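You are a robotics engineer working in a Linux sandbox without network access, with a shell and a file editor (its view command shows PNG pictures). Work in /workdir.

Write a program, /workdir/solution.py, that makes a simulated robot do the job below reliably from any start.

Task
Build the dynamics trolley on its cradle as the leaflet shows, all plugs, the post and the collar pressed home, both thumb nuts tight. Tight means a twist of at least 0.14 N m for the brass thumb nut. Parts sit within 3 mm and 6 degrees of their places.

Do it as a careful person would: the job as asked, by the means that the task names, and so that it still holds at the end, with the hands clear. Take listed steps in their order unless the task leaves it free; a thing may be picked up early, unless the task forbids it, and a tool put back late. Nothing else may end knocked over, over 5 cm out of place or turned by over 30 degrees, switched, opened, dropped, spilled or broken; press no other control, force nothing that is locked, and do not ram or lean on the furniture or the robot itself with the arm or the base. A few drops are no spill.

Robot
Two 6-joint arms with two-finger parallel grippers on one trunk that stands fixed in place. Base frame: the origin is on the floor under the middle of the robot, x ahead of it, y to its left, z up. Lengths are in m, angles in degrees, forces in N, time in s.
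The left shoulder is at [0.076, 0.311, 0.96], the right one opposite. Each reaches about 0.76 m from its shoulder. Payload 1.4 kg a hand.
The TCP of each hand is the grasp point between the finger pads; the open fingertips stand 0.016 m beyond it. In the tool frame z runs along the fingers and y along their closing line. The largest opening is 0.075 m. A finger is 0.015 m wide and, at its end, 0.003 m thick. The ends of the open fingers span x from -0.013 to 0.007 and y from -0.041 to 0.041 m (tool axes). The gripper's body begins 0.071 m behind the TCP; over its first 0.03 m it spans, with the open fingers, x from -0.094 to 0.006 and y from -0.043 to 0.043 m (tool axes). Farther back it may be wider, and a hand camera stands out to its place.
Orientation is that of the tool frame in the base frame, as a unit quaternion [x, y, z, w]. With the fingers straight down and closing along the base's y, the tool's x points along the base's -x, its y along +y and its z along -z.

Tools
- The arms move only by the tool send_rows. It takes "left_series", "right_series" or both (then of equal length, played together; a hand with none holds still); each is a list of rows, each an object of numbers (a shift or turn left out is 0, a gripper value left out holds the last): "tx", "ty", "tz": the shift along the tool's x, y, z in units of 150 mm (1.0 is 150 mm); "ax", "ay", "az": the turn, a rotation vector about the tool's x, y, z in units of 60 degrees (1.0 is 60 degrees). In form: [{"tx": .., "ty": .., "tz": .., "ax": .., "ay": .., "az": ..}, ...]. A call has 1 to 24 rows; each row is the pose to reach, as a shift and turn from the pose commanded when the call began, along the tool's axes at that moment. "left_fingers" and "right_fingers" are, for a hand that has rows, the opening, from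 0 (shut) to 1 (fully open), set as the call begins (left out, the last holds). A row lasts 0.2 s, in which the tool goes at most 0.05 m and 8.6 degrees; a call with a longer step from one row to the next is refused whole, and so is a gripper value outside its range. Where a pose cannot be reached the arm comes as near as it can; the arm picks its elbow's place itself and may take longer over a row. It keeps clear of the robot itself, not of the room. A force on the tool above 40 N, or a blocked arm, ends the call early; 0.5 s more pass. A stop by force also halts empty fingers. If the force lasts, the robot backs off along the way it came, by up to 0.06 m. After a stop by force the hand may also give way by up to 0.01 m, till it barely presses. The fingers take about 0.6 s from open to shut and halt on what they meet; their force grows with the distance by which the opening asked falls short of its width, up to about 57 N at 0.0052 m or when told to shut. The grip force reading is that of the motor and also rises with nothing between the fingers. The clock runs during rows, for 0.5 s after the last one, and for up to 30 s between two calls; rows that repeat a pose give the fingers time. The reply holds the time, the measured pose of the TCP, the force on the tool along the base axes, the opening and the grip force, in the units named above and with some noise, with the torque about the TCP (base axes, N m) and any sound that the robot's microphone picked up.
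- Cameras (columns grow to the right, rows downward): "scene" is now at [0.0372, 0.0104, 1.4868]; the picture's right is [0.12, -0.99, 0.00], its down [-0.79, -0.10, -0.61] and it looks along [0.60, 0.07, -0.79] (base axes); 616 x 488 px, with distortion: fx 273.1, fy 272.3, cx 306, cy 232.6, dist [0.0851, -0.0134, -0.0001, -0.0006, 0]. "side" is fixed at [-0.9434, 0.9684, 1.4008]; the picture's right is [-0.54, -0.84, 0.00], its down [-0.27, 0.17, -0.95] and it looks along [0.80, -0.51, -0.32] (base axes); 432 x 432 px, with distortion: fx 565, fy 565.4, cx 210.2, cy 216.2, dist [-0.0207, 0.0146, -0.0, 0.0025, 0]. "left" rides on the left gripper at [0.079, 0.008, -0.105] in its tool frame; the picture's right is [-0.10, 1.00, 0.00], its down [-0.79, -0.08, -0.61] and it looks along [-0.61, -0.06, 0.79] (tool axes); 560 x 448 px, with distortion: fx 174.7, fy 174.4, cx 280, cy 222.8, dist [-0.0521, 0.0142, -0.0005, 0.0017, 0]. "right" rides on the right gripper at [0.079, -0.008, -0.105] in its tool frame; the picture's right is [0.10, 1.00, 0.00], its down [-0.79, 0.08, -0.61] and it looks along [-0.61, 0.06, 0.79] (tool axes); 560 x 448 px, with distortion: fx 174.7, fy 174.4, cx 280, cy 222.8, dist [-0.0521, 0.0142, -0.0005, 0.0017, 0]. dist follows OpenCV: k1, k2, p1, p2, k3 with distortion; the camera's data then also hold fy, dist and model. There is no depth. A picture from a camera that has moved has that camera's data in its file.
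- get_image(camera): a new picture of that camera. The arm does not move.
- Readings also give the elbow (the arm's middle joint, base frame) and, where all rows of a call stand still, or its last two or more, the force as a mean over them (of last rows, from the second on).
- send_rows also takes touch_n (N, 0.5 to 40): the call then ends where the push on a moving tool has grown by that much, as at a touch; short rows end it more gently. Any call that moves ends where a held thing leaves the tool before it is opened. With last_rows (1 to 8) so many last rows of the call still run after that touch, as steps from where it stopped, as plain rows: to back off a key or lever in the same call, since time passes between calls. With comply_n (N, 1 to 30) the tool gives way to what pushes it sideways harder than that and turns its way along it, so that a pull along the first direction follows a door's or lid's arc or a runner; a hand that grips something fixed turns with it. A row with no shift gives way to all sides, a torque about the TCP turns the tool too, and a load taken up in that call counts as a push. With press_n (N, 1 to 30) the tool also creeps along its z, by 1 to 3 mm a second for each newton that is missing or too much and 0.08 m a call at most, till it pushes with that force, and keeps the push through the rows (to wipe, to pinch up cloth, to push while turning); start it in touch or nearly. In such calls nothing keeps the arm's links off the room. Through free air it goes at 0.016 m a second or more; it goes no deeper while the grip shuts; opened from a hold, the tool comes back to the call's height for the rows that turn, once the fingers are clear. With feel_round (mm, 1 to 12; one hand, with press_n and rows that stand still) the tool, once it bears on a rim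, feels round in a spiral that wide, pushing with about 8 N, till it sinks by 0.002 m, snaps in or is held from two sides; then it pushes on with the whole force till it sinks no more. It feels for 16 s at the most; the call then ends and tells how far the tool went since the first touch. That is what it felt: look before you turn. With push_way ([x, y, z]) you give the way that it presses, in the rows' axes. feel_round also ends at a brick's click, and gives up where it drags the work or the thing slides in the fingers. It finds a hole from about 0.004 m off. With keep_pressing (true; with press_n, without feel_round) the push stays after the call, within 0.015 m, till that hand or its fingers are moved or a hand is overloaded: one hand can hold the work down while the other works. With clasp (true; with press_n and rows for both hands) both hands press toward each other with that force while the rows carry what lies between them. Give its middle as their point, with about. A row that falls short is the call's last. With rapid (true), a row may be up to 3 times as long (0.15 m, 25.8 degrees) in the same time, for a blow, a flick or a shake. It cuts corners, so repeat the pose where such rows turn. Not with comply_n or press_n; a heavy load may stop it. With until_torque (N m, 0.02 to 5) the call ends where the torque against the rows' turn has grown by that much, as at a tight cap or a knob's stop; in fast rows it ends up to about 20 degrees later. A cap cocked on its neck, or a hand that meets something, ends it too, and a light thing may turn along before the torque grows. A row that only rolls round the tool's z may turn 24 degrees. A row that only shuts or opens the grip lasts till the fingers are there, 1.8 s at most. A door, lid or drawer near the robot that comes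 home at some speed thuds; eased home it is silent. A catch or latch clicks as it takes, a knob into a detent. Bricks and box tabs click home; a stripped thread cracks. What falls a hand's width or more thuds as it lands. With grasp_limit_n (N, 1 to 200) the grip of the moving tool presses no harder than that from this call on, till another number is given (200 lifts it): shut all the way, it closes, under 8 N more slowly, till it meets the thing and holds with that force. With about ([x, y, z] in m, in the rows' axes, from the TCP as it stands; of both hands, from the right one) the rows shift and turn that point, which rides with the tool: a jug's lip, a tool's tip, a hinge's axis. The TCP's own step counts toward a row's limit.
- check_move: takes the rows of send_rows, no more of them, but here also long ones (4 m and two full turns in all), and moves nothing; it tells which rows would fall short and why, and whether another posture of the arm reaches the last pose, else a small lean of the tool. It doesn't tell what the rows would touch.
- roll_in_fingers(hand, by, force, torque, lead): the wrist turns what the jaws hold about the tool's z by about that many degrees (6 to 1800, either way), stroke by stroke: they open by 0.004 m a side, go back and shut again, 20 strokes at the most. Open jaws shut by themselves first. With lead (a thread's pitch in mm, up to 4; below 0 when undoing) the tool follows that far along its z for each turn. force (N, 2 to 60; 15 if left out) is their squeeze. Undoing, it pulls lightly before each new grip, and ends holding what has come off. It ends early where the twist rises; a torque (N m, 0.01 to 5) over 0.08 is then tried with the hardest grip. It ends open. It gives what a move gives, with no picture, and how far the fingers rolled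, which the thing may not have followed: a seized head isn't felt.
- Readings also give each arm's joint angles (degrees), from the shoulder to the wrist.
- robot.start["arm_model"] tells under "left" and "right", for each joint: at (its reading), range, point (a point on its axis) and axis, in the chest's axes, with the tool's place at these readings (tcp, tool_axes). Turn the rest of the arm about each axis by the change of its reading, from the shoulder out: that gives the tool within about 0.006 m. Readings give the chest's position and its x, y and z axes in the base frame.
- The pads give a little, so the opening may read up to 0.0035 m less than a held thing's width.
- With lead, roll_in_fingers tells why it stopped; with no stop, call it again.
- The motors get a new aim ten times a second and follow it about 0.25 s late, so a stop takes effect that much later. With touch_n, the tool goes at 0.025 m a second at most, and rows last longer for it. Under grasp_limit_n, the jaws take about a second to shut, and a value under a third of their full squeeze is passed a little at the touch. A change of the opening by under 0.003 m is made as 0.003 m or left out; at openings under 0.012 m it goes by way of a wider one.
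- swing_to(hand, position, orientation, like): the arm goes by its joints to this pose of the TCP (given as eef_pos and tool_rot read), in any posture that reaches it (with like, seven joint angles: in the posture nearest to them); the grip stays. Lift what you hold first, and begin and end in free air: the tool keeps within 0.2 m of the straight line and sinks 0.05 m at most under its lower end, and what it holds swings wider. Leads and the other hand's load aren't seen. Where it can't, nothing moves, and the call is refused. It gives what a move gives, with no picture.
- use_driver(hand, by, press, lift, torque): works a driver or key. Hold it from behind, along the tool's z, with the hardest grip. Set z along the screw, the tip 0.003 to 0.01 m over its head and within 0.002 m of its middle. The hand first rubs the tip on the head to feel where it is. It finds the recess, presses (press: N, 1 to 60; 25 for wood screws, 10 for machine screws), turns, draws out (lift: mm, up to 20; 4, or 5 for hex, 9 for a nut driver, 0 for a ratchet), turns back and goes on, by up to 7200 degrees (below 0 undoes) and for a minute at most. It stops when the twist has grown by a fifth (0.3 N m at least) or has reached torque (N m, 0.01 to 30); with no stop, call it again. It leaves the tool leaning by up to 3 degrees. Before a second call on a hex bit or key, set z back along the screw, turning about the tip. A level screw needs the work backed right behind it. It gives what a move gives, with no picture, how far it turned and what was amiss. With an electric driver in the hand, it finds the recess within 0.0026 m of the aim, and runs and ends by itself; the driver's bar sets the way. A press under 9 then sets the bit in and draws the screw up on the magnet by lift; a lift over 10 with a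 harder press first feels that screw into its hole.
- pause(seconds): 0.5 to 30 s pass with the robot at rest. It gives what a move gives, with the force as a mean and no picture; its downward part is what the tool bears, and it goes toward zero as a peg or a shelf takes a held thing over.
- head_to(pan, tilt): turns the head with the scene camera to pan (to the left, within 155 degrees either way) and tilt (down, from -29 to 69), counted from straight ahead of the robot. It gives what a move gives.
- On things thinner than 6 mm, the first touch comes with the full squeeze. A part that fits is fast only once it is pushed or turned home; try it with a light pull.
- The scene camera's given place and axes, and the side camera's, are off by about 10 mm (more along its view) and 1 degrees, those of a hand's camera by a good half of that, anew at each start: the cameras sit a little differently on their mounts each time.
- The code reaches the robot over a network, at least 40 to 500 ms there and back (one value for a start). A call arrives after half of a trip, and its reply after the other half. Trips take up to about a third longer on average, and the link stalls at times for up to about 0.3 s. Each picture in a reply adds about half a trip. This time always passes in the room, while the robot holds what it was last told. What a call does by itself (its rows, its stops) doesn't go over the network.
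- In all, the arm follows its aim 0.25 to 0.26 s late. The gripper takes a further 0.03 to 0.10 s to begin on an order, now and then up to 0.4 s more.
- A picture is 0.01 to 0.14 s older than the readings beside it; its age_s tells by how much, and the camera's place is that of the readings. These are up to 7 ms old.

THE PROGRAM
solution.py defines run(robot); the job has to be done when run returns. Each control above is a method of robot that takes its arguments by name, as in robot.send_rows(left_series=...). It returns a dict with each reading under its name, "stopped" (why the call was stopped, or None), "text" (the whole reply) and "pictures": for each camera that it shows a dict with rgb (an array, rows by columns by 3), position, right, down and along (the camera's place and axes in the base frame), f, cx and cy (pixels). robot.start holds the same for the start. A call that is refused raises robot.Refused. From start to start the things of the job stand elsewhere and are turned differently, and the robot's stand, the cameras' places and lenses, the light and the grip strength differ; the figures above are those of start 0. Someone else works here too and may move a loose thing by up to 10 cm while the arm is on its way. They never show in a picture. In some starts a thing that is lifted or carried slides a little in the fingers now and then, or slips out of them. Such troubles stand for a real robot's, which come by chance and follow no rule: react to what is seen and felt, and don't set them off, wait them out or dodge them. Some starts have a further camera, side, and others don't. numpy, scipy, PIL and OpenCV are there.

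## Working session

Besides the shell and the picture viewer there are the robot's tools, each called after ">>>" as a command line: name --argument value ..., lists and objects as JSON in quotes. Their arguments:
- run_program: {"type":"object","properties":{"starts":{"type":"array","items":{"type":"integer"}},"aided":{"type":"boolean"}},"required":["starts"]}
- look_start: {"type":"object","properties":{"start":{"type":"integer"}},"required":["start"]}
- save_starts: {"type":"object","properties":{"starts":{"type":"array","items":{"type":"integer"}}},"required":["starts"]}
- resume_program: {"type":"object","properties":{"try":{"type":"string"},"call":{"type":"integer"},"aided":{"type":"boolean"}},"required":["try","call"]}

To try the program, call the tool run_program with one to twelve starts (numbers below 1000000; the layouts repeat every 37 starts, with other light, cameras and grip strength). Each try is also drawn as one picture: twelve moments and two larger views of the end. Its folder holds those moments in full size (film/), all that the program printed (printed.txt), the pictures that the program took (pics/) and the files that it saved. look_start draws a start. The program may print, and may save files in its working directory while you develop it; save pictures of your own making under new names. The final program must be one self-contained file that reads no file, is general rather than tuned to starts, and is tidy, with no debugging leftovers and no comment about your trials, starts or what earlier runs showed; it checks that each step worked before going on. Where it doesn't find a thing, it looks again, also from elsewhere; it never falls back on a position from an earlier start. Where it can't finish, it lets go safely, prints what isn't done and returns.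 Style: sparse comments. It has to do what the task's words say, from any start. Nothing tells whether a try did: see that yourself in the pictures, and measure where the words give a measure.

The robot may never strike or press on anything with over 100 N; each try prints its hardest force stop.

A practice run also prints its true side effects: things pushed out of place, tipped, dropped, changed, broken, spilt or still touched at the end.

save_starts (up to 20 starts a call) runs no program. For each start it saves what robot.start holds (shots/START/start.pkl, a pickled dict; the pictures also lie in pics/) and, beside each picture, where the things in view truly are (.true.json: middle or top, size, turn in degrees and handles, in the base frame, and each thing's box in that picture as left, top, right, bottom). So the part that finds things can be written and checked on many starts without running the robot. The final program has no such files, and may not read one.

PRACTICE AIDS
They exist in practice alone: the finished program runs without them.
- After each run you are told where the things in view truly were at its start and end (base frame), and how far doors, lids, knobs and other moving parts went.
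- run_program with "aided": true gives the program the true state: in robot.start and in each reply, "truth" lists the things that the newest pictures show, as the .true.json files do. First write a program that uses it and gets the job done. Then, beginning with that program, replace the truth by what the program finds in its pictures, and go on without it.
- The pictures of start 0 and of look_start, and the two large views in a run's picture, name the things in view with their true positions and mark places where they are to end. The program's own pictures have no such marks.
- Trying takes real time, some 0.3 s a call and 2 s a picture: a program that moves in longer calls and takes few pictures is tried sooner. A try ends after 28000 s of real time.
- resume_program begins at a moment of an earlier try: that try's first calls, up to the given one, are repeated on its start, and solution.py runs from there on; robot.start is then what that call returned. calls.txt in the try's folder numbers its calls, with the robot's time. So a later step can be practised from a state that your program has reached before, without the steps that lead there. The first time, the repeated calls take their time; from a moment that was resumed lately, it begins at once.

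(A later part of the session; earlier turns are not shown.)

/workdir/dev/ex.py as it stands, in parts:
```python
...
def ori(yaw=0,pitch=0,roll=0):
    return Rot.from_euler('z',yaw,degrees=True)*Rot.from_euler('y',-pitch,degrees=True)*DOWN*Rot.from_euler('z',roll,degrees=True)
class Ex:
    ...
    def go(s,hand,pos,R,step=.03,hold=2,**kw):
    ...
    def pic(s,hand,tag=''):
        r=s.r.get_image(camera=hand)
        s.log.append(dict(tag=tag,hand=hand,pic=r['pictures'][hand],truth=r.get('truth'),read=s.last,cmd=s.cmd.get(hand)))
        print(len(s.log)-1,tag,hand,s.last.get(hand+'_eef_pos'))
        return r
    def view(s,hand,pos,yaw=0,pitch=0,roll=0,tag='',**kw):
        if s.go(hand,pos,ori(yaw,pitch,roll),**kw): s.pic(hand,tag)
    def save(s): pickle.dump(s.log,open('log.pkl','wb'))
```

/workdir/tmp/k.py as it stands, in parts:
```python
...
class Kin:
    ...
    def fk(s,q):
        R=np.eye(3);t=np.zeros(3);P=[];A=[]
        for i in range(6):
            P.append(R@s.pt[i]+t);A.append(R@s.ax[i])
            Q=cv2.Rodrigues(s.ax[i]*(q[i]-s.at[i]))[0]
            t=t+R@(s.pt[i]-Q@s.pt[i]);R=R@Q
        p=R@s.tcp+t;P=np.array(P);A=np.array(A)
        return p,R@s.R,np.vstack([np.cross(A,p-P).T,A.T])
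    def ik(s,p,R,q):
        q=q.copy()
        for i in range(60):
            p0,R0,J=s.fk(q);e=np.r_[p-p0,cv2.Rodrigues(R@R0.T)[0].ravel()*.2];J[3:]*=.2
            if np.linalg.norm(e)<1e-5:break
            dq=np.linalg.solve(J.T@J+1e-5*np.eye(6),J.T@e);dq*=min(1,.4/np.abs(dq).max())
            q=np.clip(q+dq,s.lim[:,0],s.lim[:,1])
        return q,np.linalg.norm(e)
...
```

>>> run_program --starts '[7]' --aided true

```text
start 7: the program ran to its end; ended at 159 s after 101 calls; force stops 0; side effects: none; picture: runs/006_start7/film.png
truly, at the start (base frame, m): wheel set middle [0.323, 0.441, 0.785], turned -90.0 degrees; wheel set middle [0.323, 0.363, 0.785], turned -90.0 degrees; ballast block middle [0.433, 0.425, 0.772], turned -90.0 degrees; trolley deck middle [0.498, 0.365, 0.779], turned -90.0 degrees; brass mass middle [0.359, -0.187, 0.776], turned 177.0 degrees; brass mass middle [0.355, -0.267, 0.776], turned 177.0 degrees; red mass middle [0.351, -0.347, 0.777], turned 177.0 degrees; timing card middle [0.49, -0.274, 0.789], turned -93.0 degrees; axle keeper middle [0.249, 0.23, 0.749], turned 123.0 degrees; brass thumb nut middle [0.284, -0.179, 0.769], turned 177.0 degrees; axle keeper middle [0.345, 0.223, 0.749], turned -169.0 degrees; brass thumb nut middle [0.281, -0.244, 0.769], turned 177.0 degrees; mass post middle [0.276, -0.348, 0.778], turned 177.0 degrees; grip collar middle [0.278, -0.298, 0.769], turned 177.0 degrees; card clip middle [0.429, -0.186, 0.773], turned -93.0 degrees; red buffer middle [0.421, -0.345, 0.766], turned -93.0 degrees
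truly, at the end (base frame, m): wheel set middle [0.323, 0.441, 0.785], turned -90.0 degrees; wheel set middle [0.323, 0.363, 0.785], turned -90.0 degrees; ballast block middle [0.433, 0.425, 0.772], turned -90.0 degrees; trolley deck middle [0.498, 0.365, 0.779], turned -90.0 degrees; brass mass middle [0.359, -0.187, 0.776], turned 177.0 degrees; brass mass middle [0.355, -0.267, 0.776], turned 177.0 degrees; red mass middle [0.351, -0.347, 0.777], turned 177.0 degrees; timing card middle [0.49, -0.274, 0.789], turned -93.0 degrees; axle keeper middle [0.249, 0.23, 0.749], turned 123.0 degrees; brass thumb nut middle [0.284, -0.179, 0.769], turned 177.0 degrees; axle keeper middle [0.345, 0.223, 0.749], turned -169.0 degrees; brass thumb nut middle [0.281, -0.244, 0.769], turned 177.0 degrees; mass post middle [0.276, -0.348, 0.778], turned 177.0 degrees; grip collar middle [0.278, -0.298, 0.769], turned 177.0 degrees; card clip middle [0.429, -0.186, 0.773], turned -93.0 degrees; red buffer middle [0.421, -0.345, 0.766], turned -93.0 degrees
0 cr left [0.3957, 0.0449, 0.9034]
1 cr left [0.4366, 0.1143, 0.8271]
2 cr left [0.4401, 0.0463, 0.8396]
3 cr left [0.4422, -0.0257, 0.8431]
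4 cr left [0.4882, -0.021, 0.8217]
5 cr left [0.4889, 0.0467, 0.8246]
6 cr left [0.4871, 0.1167, 0.8256]
7 cr left [0.4581, 0.1175, 0.8261]
8 cr left [0.4598, 0.0463, 0.8392]
9 cr left [0.4598, -0.0252, 0.8417]
10 cr left [0.438, 0.0613, 0.8484]
11 cr left [0.4407, 0.1004, 0.8435]
12 cr left [0.44, 0.0001, 0.8472]
13 lb left [0.3782, 0.3598, 0.9212]
14 deck left [0.484, 0.4072, 0.8349]
15 deck left [0.4876, 0.3183, 0.8208]
16 deck left [0.5186, 0.4199, 0.8311]
17 deck left [0.5186, 0.3238, 0.849]
18 wheel left [0.4267, 0.4201, 0.8607]
19 wheel left [0.3269, 0.4005, 0.8507]
20 wheel left [0.3316, 0.3403, 0.859]
21 keep left [0.3388, 0.2328, 0.8213]
22 keep left [0.3401, 0.2309, 0.7984]
23 keep left [0.2651, 0.2211, 0.7986]
24 keep left [0.3504, 0.2094, 0.8206]
25 leaf left [0.5736, 0.1546, 0.8776]
26 leaf left [0.5987, 0.0304, 0.8905]
27 leaf left [0.6175, 0.0301, 0.9551]
28 leaf left [0.5987, 0.1508, 0.959]
29 rb right [0.3548, -0.2605, 0.9207]
30 rb right [0.2895, -0.1913, 0.8387]
31 rb right [0.2892, -0.2626, 0.8382]
32 rb right [0.2885, -0.3433, 0.838]
33 rb right [0.4091, -0.3489, 0.8358]
34 rb right [0.4104, -0.2649, 0.8359]
35 rb right [0.4105, -0.1887, 0.8382]
36 rb right [0.428, -0.1911, 0.8333]
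37 rb right [0.4296, -0.2642, 0.8359]
38 rb right [0.4266, -0.3434, 0.8347]
39 rb right [0.4968, -0.2698, 0.8616]
40 rb right [0.4895, -0.2676, 0.8629]
41 rb right [0.4543, -0.2484, 0.8552]
42 rb right [0.4324, -0.1688, 0.8615]
43 rb right [0.4296, -0.2726, 0.8612]
44 cr right [0.4256, -0.0006, 0.8636]
45 rb right [0.3049, -0.25, 0.861]
46 leaf right [0.5912, -0.116, 0.88]
47 leaf right [0.6187, -0.1149, 0.954]
```

```bash
cd /workdir; cat > dev/show.py <<'E'
import pickle,sys,cv2,numpy as np
def load(run): return pickle.load(open(f'/workdir/runs/{run}/log.pkl','rb'))
def virt(p,target=None,f=700,size=(800,560),uv=None):
    K=np.array([[p['f'],0,p['cx']],[0,p['fy'],p['cy']],[0,0,1]])
    R=np.array([p['right'],p['down'],p['along']]).T
    if target is not None: z=np.array(target)-p['position']
    else:
        x=cv2.undistortPoints(np.array([[uv]],float),K,p['dist'])[0,0]; z=R@np.r_[x,1]
    z/=np.linalg.norm(z); x=-R[:,0]; x=x-z*(x@z); x/=np.linalg.norm(x); V=np.c_[x,np.cross(z,x),z]
    K2=np.array([[f,0,size[0]/2],[0,f,size[1]/2],[0,0,1]])
    m1,m2=cv2.initUndistortRectifyMap(K,p['dist'],V.T@R,K2,size,cv2.CV_32FC1)
    return cv2.remap(p['rgb'][...,::-1],m1,m2,cv2.INTER_CUBIC)
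def grid(ims,n,name='/workdir/tmp/a.png'):
    ims=list(ims)
    while len(ims)%n: ims.append(np.zeros_like(ims[0]))
    cv2.imwrite(name,np.vstack([np.hstack(ims[i:i+n]) for i in range(0,len(ims),n)]))
def lab(im,t):
    im=np.ascontiguousarray(im); cv2.putText(im,str(t),(4,16),0,.55,(0,255,255),1,cv2.LINE_AA); return im
E
python3 -c "
import sys; sys.path.insert(0,'dev')
from show import *
L=load('006_start7')
grid([lab(virt(L[i]['pic'],uv=uv,f=f,size=(900,620)),i) for i,uv,f in ((26,(280,130),520),(27,(280,90),620),(28,(260,90),620),(47,(320,90),620))],2)
"
```

```text
(no output)
```

View /workdir/tmp/a.png

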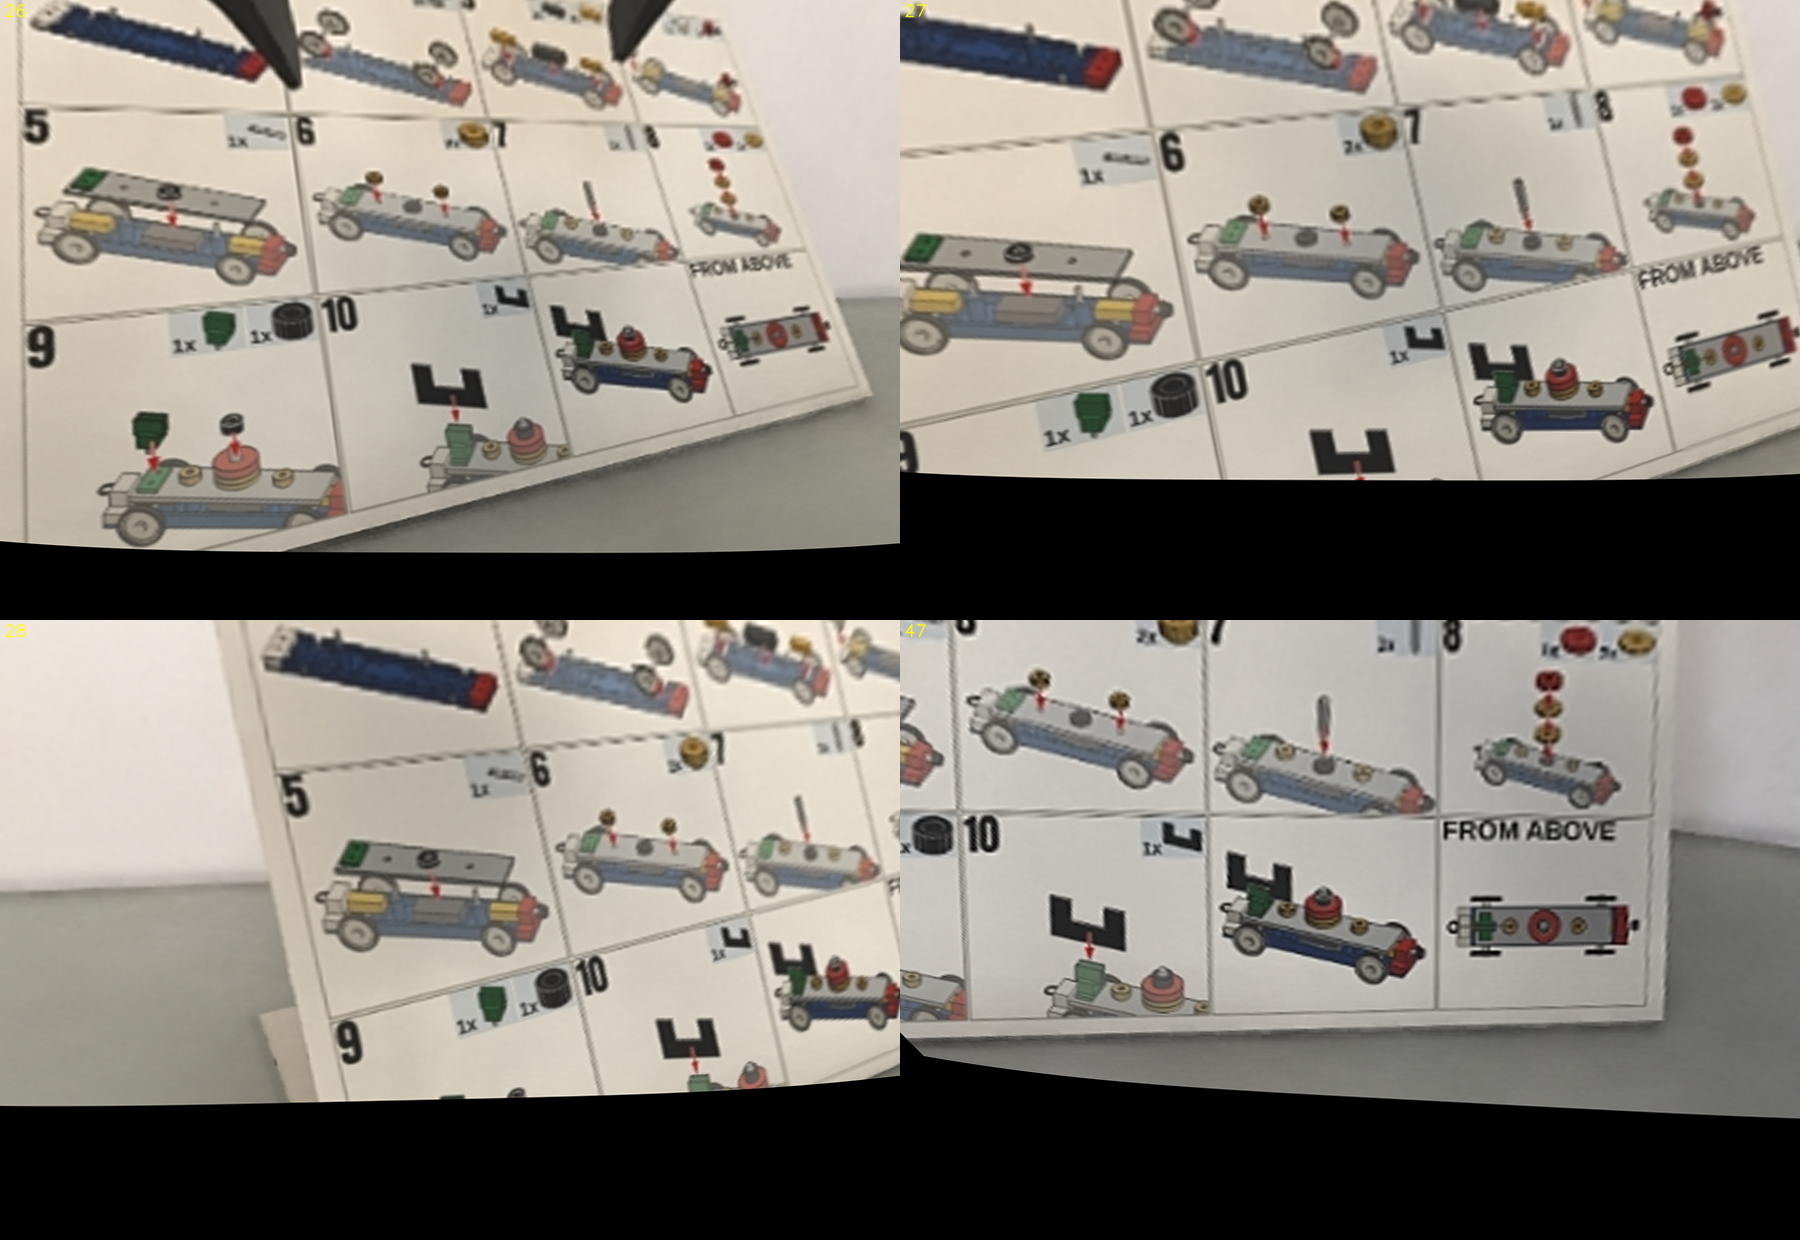

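```bash
cd /workdir
python3 -c "
import sys; sys.path.insert(0,'dev')
from show import *
L=load('006_start7')
grid([lab(virt(L[i]['pic'],target=t,f=f,size=(900,500)),i) for i,t,f in ((0,(.442,.045,.77),650),(1,(.442,.11,.77),800),(4,(.442,-.025,.77),700),(6,(.442,.11,.77),700),(8,(.442,.045,.77),400),(12,(.442,.045,.77),500))],2)
"
```

```text
(no output)
```

View /workdir/tmp/a.png

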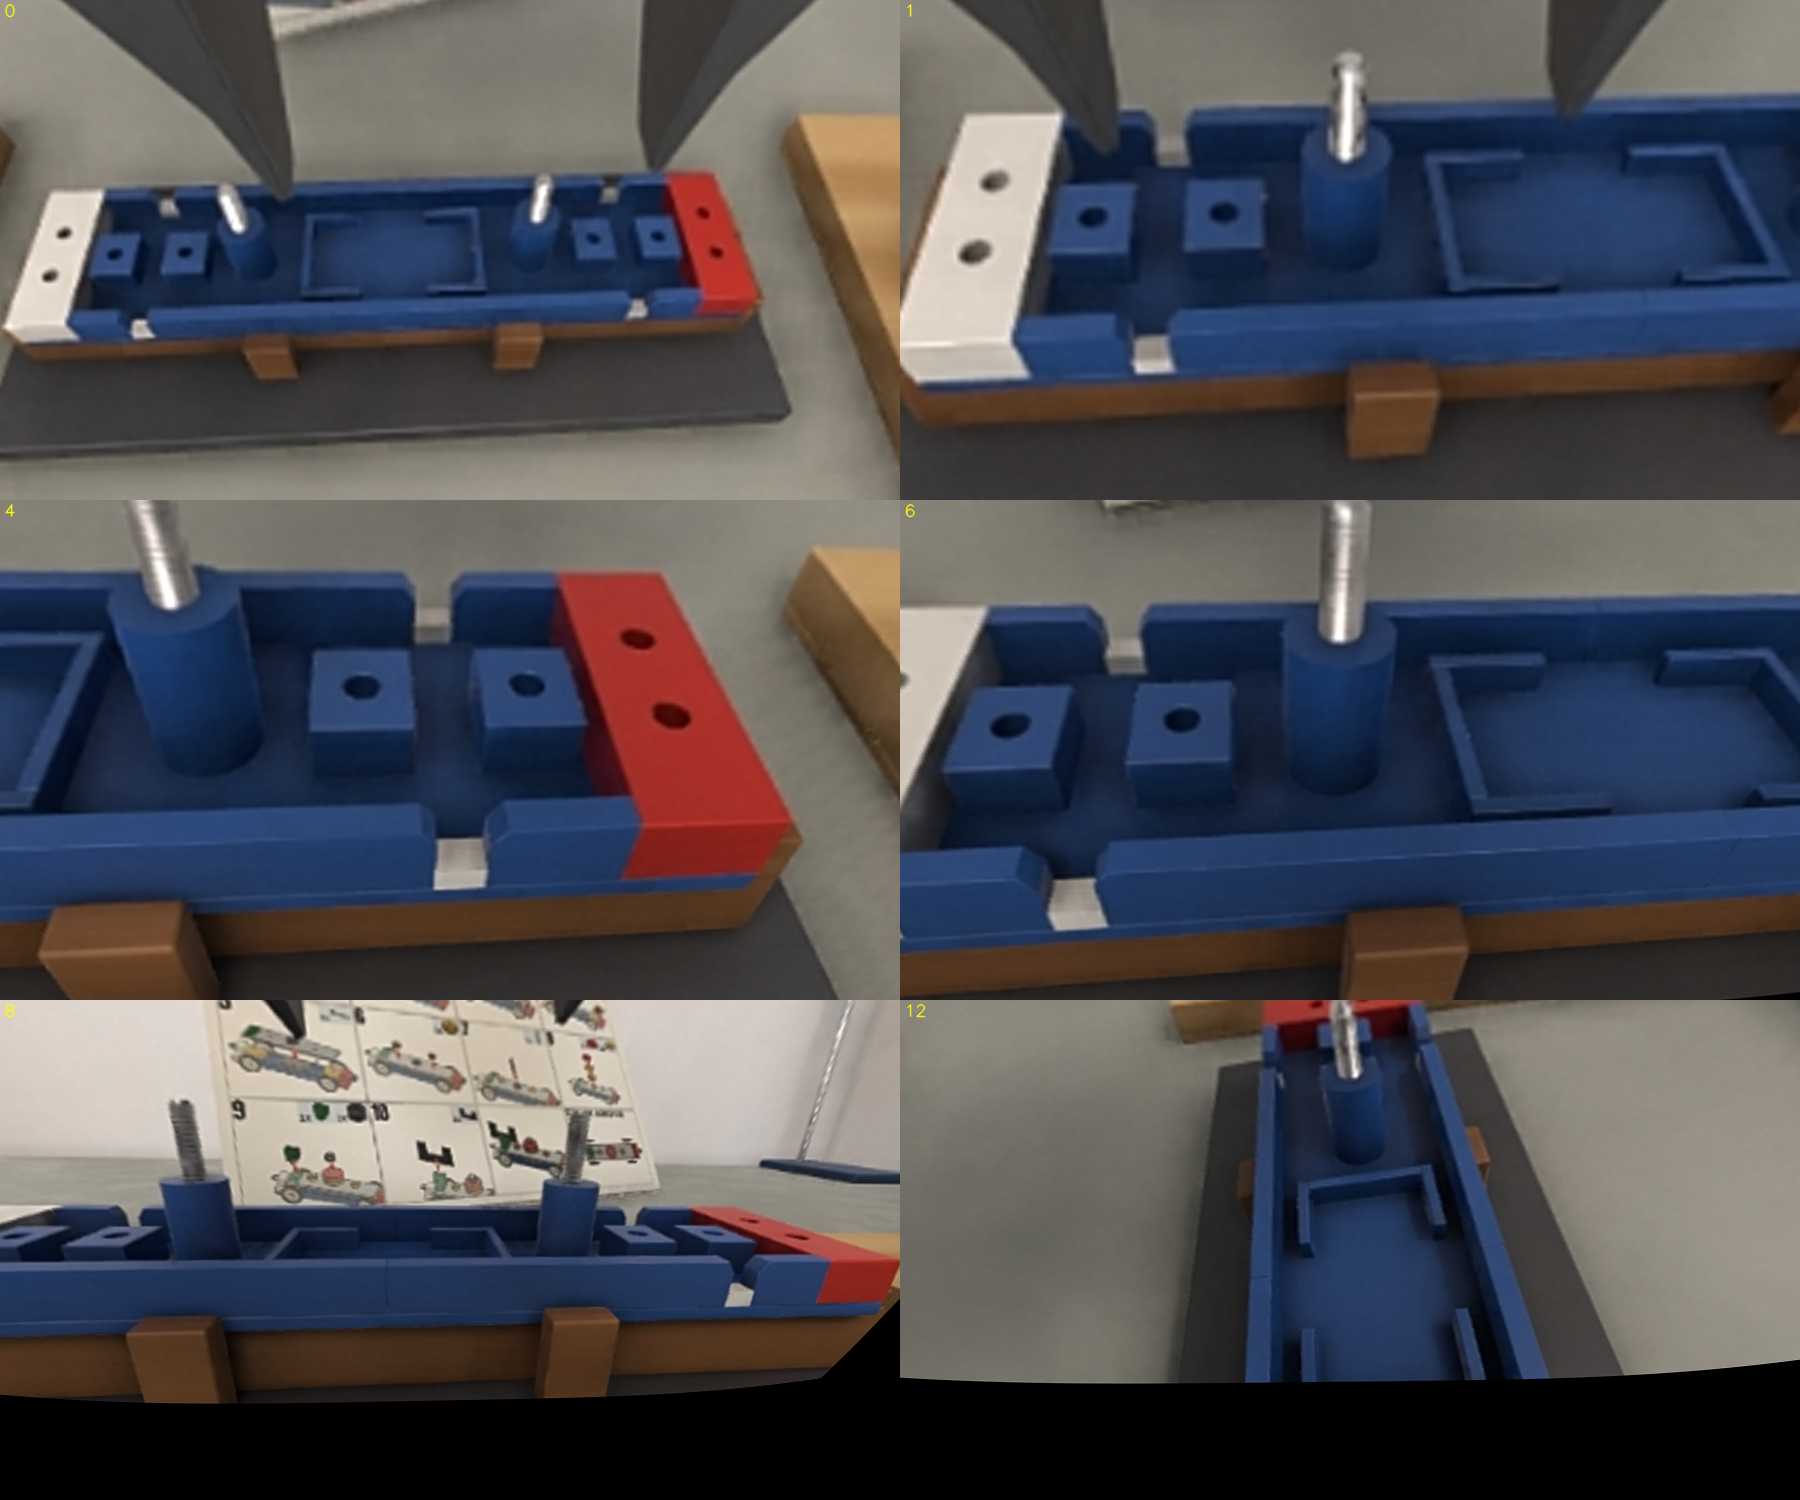

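```bash
cd /workdir; python3 -c "
import sys; sys.path.insert(0,'dev')
from show import *
L=load('006_start7')
grid([lab(virt(L[i]['pic'],target=t,f=f,size=(600,400)),i) for i,t,f in ((13,(.39,.37,.77),380),(14,(.498,.41,.78),500),(16,(.498,.42,.78),400),(18,(.38,.42,.78),330),(19,(.323,.40,.78),500),(20,(.323,.38,.78),450),(21,(.345,.223,.75),1100),(22,(.345,.223,.75),1100),(23,(.249,.23,.75),1100))],3)
grid([lab(virt(L[i]['pic'],target=t,f=f,size=(600,400)),i) for i,t,f in ((30,(.283,-.21,.77),750),(32,(.277,-.325,.775),750),(45,(.28,-.27,.775),500),(33,(.421,-.345,.77),1100),(34,(.425,-.265,.77),1100),(35,(.429,-.186,.775),1100),(36,(.41,-.186,.78),600),(37,(.41,-.265,.78),600),(38,(.40,-.345,.78),600),(39,(.49,-.274,.785),600),(42,(.43,-.2,.78),700),(43,(.43,-.29,.78),600))],3,'tmp/b.png')
"
```

```text
(no output)
```

View /workdir/tmp/a.png

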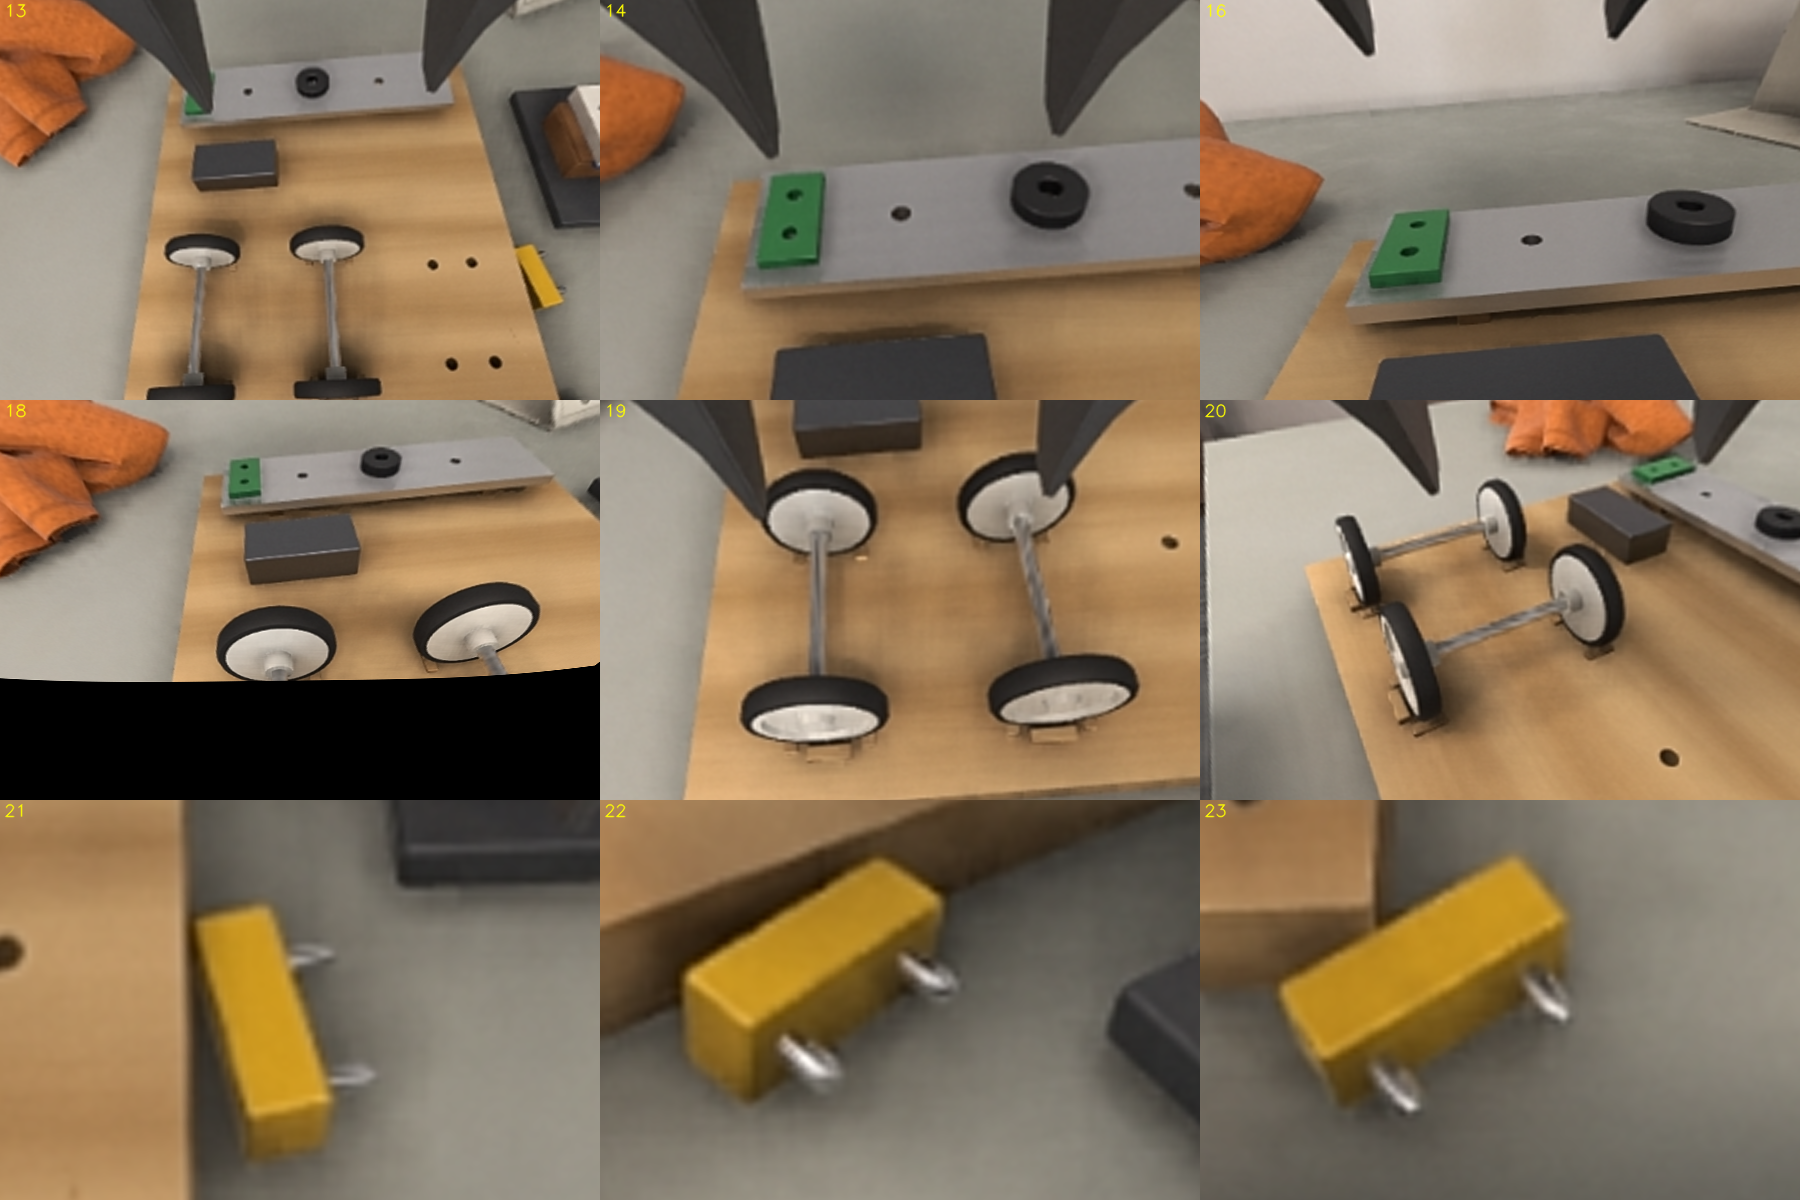

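View /workdir/tmp/b.png

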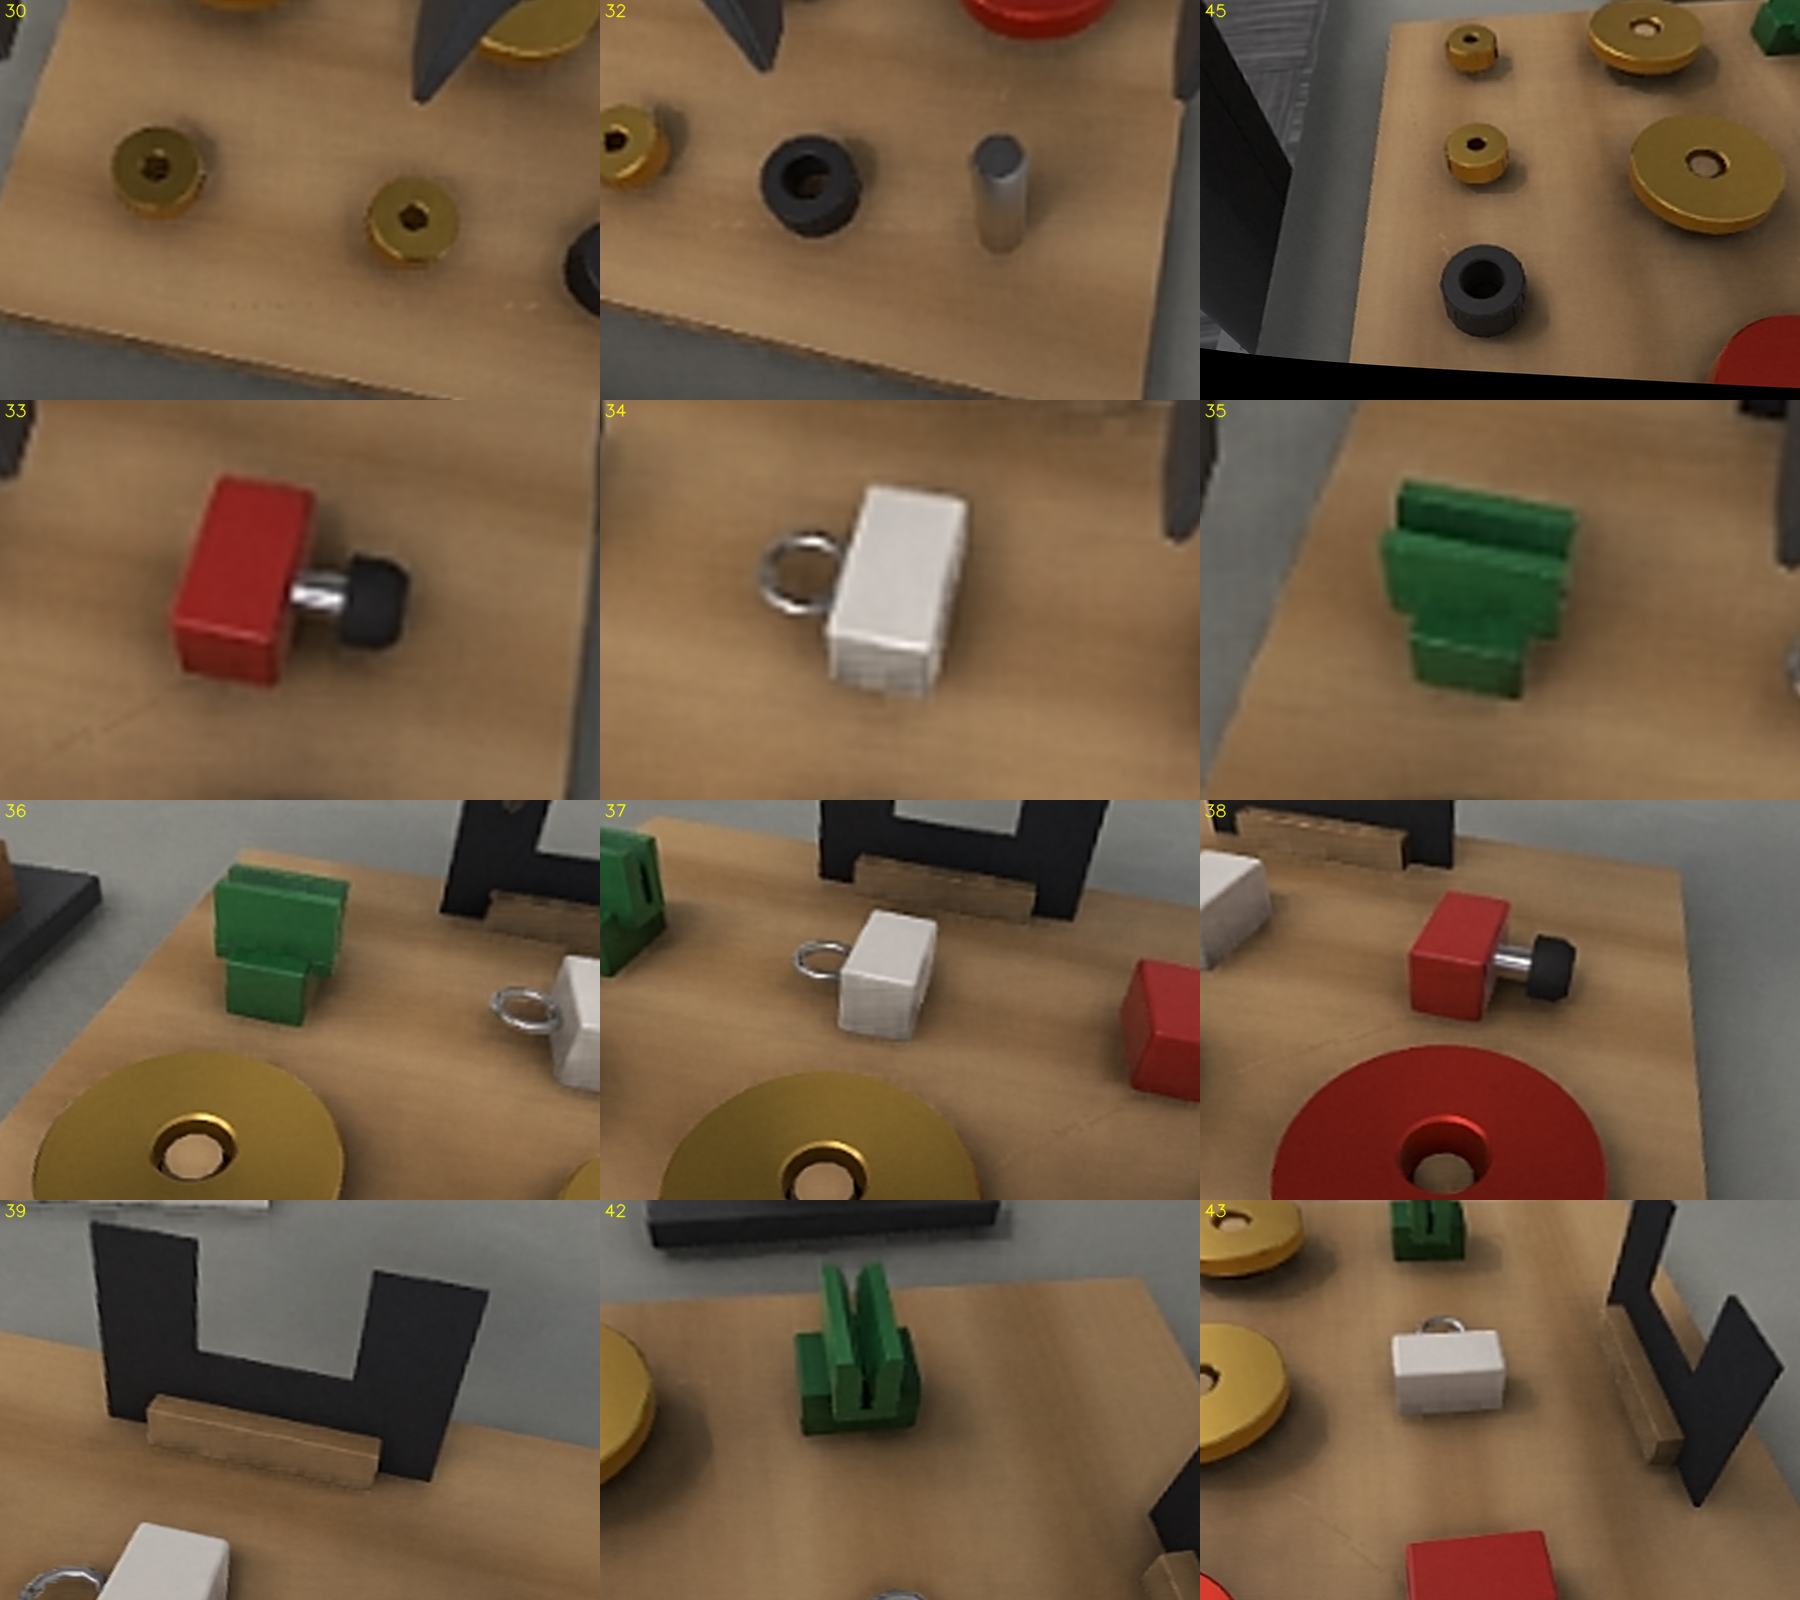

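```bash
cd /workdir
cat > tmp/k2.py <<'E'
import sys; sys.path.insert(0,'tmp')
from k import *
np.set_printoptions(precision=4,suppress=True,linewidth=150)
for h in ('left','right'):
    out=[]
    for s in range(37):
        d=pickle.load(open(f'shots/{s}/start.pkl','rb')); k=Kin(d['arm_model'][h],np.zeros(3))
        q=np.radians([0,0,90,0,90,0]); R=np.eye(3);t=np.zeros(3);P=[];A=[]
        for i in range(6):
            P.append(R@k.pt[i]+t);A.append(R@k.ax[i]);Q=cv2.Rodrigues(k.ax[i]*(q[i]-k.at[i]))[0];t=t+R@(k.pt[i]-Q@k.pt[i]);R=R@Q
        out.append(np.vstack([P,A,R@k.tcp+t,(R@k.R).T]))
    print(h);print(np.c_[np.mean(out,0),np.std(out,0)])
for s in range(8):
    d=pickle.load(open(f'shots/{s}/start.pkl','rb'))
    for h in ('left','right'):
        R=Rot.from_quat(d[h+'_tool_rot']).as_matrix();p=d['pictures'][h]
        print(s,h,R.T@(p['position']-d[h+'_eef_pos']),R.T@p['right'],R.T@p['along'],p['f'],p['cx'],p['cy'],p['dist'])
E
python3 tmp/k2.py
cat > solution.py <<'E'
import sys; sys.path.insert(0,'/workdir/dev')
from ex import *
def run(robot):
    e=Ex(robot); L,R='left','right'; rng=np.random.default_rng(0)
    rec=[]
    def goq(hs,qs,n=2,hold=1):
        kw={}
        for h,q in zip(hs,qs):
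            p,M,_=e.k[h].fk(q); M=Rot.from_matrix(M); p0,R0=e.cmd[h]
            d=R0.inv().apply(p-p0); w=(R0.inv()*M).as_rotvec(degrees=True)
            kw[h+'_series']=[dict(zip(('tx','ty','tz','ax','ay','az'),map(float,np.r_[d/0.15,w/60]*min(1,(i+1)/n)))) for i in range(n+hold)]
            e.cmd[h]=(p,M)
        r=robot.send_rows(**kw); e.last=r; rec.append(dict(q=dict(zip(hs,qs)),r=r,n=n,hold=hold)); return r
    for pl,pr,pitch in (([.50,.12,.88],[.45,-.3,.90],40),([.35,.25,.88],[.40,-.1,.88],10)):
        e.go(R,pr,ori(0,pitch)); e.go(L,pl,ori(0,pitch))
        q0=[e.k[h].ik(e.cmd[h][0],e.cmd[h][1].as_matrix(),e.q(h))[0] for h in (L,R)]
        for a in list(np.arange(0,3.1,.3))+list(np.arange(2.7,-3.1,-.3))+list(np.arange(-2.7,.1,.3)):
            goq((L,R),[q+np.radians(a*np.array([.5,.7,1,1,1,1])) for q in q0],1,1)
        for i in range(20):
            goq((L,R),[q+np.radians(rng.uniform(-2.5,2.5,6)) for q in q0],int(rng.choice([3,6])),int(rng.choice([0,2])))
            if i%4==0:
                r=robot.pause(seconds=2); rec.append(dict(q=rec[-1]['q'],r=r,n=0,hold=10))
    pickle.dump(rec,open('rec.pkl','wb'))
    # fingers against the table, at several openings
    e.go(R,[.35,-.25,.95],ori(0,10))
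    for o in (1,.6,.3,0):
        e.view(L,[.30,.05,.82],0,0,tag='fing%.1f'%o,left_fingers=o,hold=6)
    # mutual views
    e.go(L,[.35,.15,.95],ori(0,0),left_fingers=.6)
    for lp,ly,lpi,rp,ry,rpi in (([.36,.05,.93],0,0,[.36,-.06,.99],80,55),([.36,.05,.93],-90,0,[.36,-.08,.97],80,55),([.36,.05,.93],-45,20,[.36,-.08,.99],80,55),([.36,.08,.93],60,0,[.36,-.08,.99],80,55),([.36,.05,.93],-80,55,[.36,-.08,.95],80,55),([.36,.05,.90],0,40,[.32,-.10,.96],80,55)):
        e.go(R,[.33,-.17,.99],ori(80,55))
        e.go(L,lp,ori(ly,lpi)); e.view(R,rp,ry,rpi,tag='mutual'); e.pic(L,'mutualL')
    e.go(R,[.33,-.25,.99],ori(0,20))
    # is the cradle loose?
    e.go(L,[.33,.045,.85],ori(0,0),left_fingers=0)
    e.view(L,[.35,.045,.764],0,0,tag='push0',step=.01)
    for x in (.37,.39,.41,.42,.43):
        r=e.go(L,[x,.045,.762],ori(),step=.004); print(x,r['left_eef_pos'],r['left_ft_force'])
        if r['stopped'] or abs(r['left_ft_force'][0])>25: break
    e.view(L,[.35,.045,.764],0,0,tag='push1',step=.01)
    e.save()
E
```

```text
left
[[ 0.06    0.3    -0.0409  0.      0.      0.    ]
 [ 0.08    0.3     0.      0.      0.      0.    ]
 [ 0.08    0.3     0.264   0.      0.      0.    ]
 [ 0.325   0.3     0.324   0.      0.      0.    ]
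 [ 0.399   0.3     0.3635  0.0001  0.      0.0001]
 [ 0.4343  0.3     0.324   0.      0.      0.0001]
 [ 0.      0.     -1.      0.      0.      0.    ]
 [ 0.      1.      0.      0.0001  0.      0.    ]
 [ 0.      1.     -0.      0.0001  0.      0.    ]
 [ 0.      1.      0.      0.0001  0.      0.    ]
 [-0.      0.      1.      0.0001  0.      0.    ]
 [-1.      0.     -0.      0.      0.0001  0.0001]
 [ 0.5653  0.3     0.28    0.0001  0.      0.0001]
 [ 0.      0.     -1.      0.0001  0.0001  0.    ]
 [ 0.      1.      0.      0.0001  0.      0.0001]
 [ 1.     -0.      0.      0.      0.0001  0.0001]]
right
[[ 0.06   -0.3    -0.0409  0.      0.      0.    ]
 [ 0.08   -0.3     0.      0.      0.      0.    ]
 [ 0.08   -0.3     0.264   0.      0.      0.    ]
 [ 0.325  -0.3     0.324   0.      0.      0.    ]
 [ 0.399  -0.3     0.3635  0.      0.      0.0001]
 [ 0.4343 -0.3     0.324   0.      0.      0.0001]
 [ 0.      0.      1.      0.      0.      0.    ]
 [-0.      1.      0.      0.0001  0.      0.    ]
 [-0.      1.      0.      0.0001  0.      0.    ]
 [-0.      1.     -0.      0.0001  0.      0.    ]
 [ 0.     -0.     -1.      0.0001  0.      0.    ]
 [ 1.      0.      0.      0.      0.0001  0.0001]
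 [ 0.5653 -0.3     0.28    0.      0.      0.0001]
 [ 0.      0.     -1.      0.0001  0.0001  0.    ]
 [-0.      1.      0.      0.0001  0.      0.0001]
 [ 1.      0.      0.      0.      0.0001  0.0001]]
0 left [ 0.0793  0.0078 -0.1054] [-0.0986  0.9951  0.0009] [-0.609  -0.061   0.7908] 174.7 280.0 222.8 [-0.0521  0.0142 -0.0005  0.0017  0.    ]
0 right [ 0.0788 -0.0085 -0.1053] [ 0.096   0.9953 -0.    ] [-0.6105  0.0589  0.7897] 174.7 280.0 222.8 [-0.0521  0.0142 -0.0005  0.0017  0.    ]
1 left [ 0.0792  0.008  -0.1053] [-0.096   0.9954 -0.0027] [-0.6105 -0.0566  0.79  ] 174.7 280.0 222.8 [-0.0521  0.0142 -0.0005  0.0017  0.    ]
1 right [ 0.0789 -0.0073 -0.1032] [ 0.0975  0.9952 -0.0001] [-0.6112  0.06    0.7892] 174.7 280.0 222.8 [-0.0521  0.0142 -0.0005  0.0017  0.    ]
2 left [ 0.079   0.007  -0.1049] [-0.0971  0.9953 -0.003 ] [-0.6101 -0.0572  0.7903] 174.7 280.0 222.8 [-0.0521  0.0142 -0.0005  0.0017  0.    ]
2 right [ 0.078  -0.008  -0.1055] [ 0.0957  0.9954 -0.0023] [-0.6084  0.0602  0.7913] 174.7 280.0 222.8 [-0.0521  0.0142 -0.0005  0.0017  0.    ]
3 left [ 0.0797  0.0075 -0.1051] [-0.0971  0.9953 -0.0003] [-0.6107 -0.0593  0.7896] 174.7 280.0 222.8 [-0.0521  0.0142 -0.0005  0.0017  0.    ]
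3 right [ 0.0792 -0.009  -0.1055] [ 0.0965  0.9953 -0.0003] [-0.6102  0.0595  0.79  ] 174.7 280.0 222.8 [-0.0521  0.0142 -0.0005  0.0017  0.    ]
4 left [ 0.0793  0.0081 -0.1051] [-0.0981  0.9952  0.0004] [-0.6085 -0.0602  0.7912] 174.7 280.0 222.8 [-0.0521  0.0142 -0.0005  0.0017  0.    ]
4 right [ 0.0796 -0.0082 -0.1052] [ 0.0969  0.9953 -0.0009] [-0.6079  0.06    0.7916] 174.7 280.0 222.8 [-0.0521  0.0142 -0.0005  0.0017  0.    ]
5 left [ 0.0797  0.0078 -0.105 ] [-0.0952  0.9955  0.    ] [-0.6092 -0.0583  0.7908] 174.7 280.0 222.8 [-0.0521  0.0142 -0.0005  0.0017  0.    ]
5 right [ 0.0794 -0.0083 -0.1057] [0.0989 0.9951 0.0011] [-0.6089  0.0595  0.7912] 174.7 280.0 222.8 [-0.0521  0.0142 -0.0005  0.0017  0.    ]
6 left [ 0.0794  0.008  -0.105 ] [-0.0962  0.9954  0.0021] [-0.609  -0.0605  0.7909] 174.7 280.0 222.8 [-0.0521  0.0142 -0.0005  0.0017  0.    ]
6 right [ 0.0801 -0.008  -0.1057] [0.097  0.9953 0.0001] [-0.6083  0.0592  0.7915] 174.7 280.0 222.8 [-0.0521  0.0142 -0.0005  0.0017  0.    ]
7 left [ 0.0796  0.0076 -0.1051] [-0.0964  0.9954  0.0007] [-0.6087 -0.0595  0.7912] 174.7 280.0 222.8 [-0.0521  0.0142 -0.0005  0.0017  0.    ]
7 right [ 0.0784 -0.0084 -0.1052] [ 0.0984  0.9951 -0.0015] [-0.6087  0.0614  0.7911] 174.7 280.0 222.8 [-0.0521  0.0142 -0.0005  0.0017  0.    ]
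```

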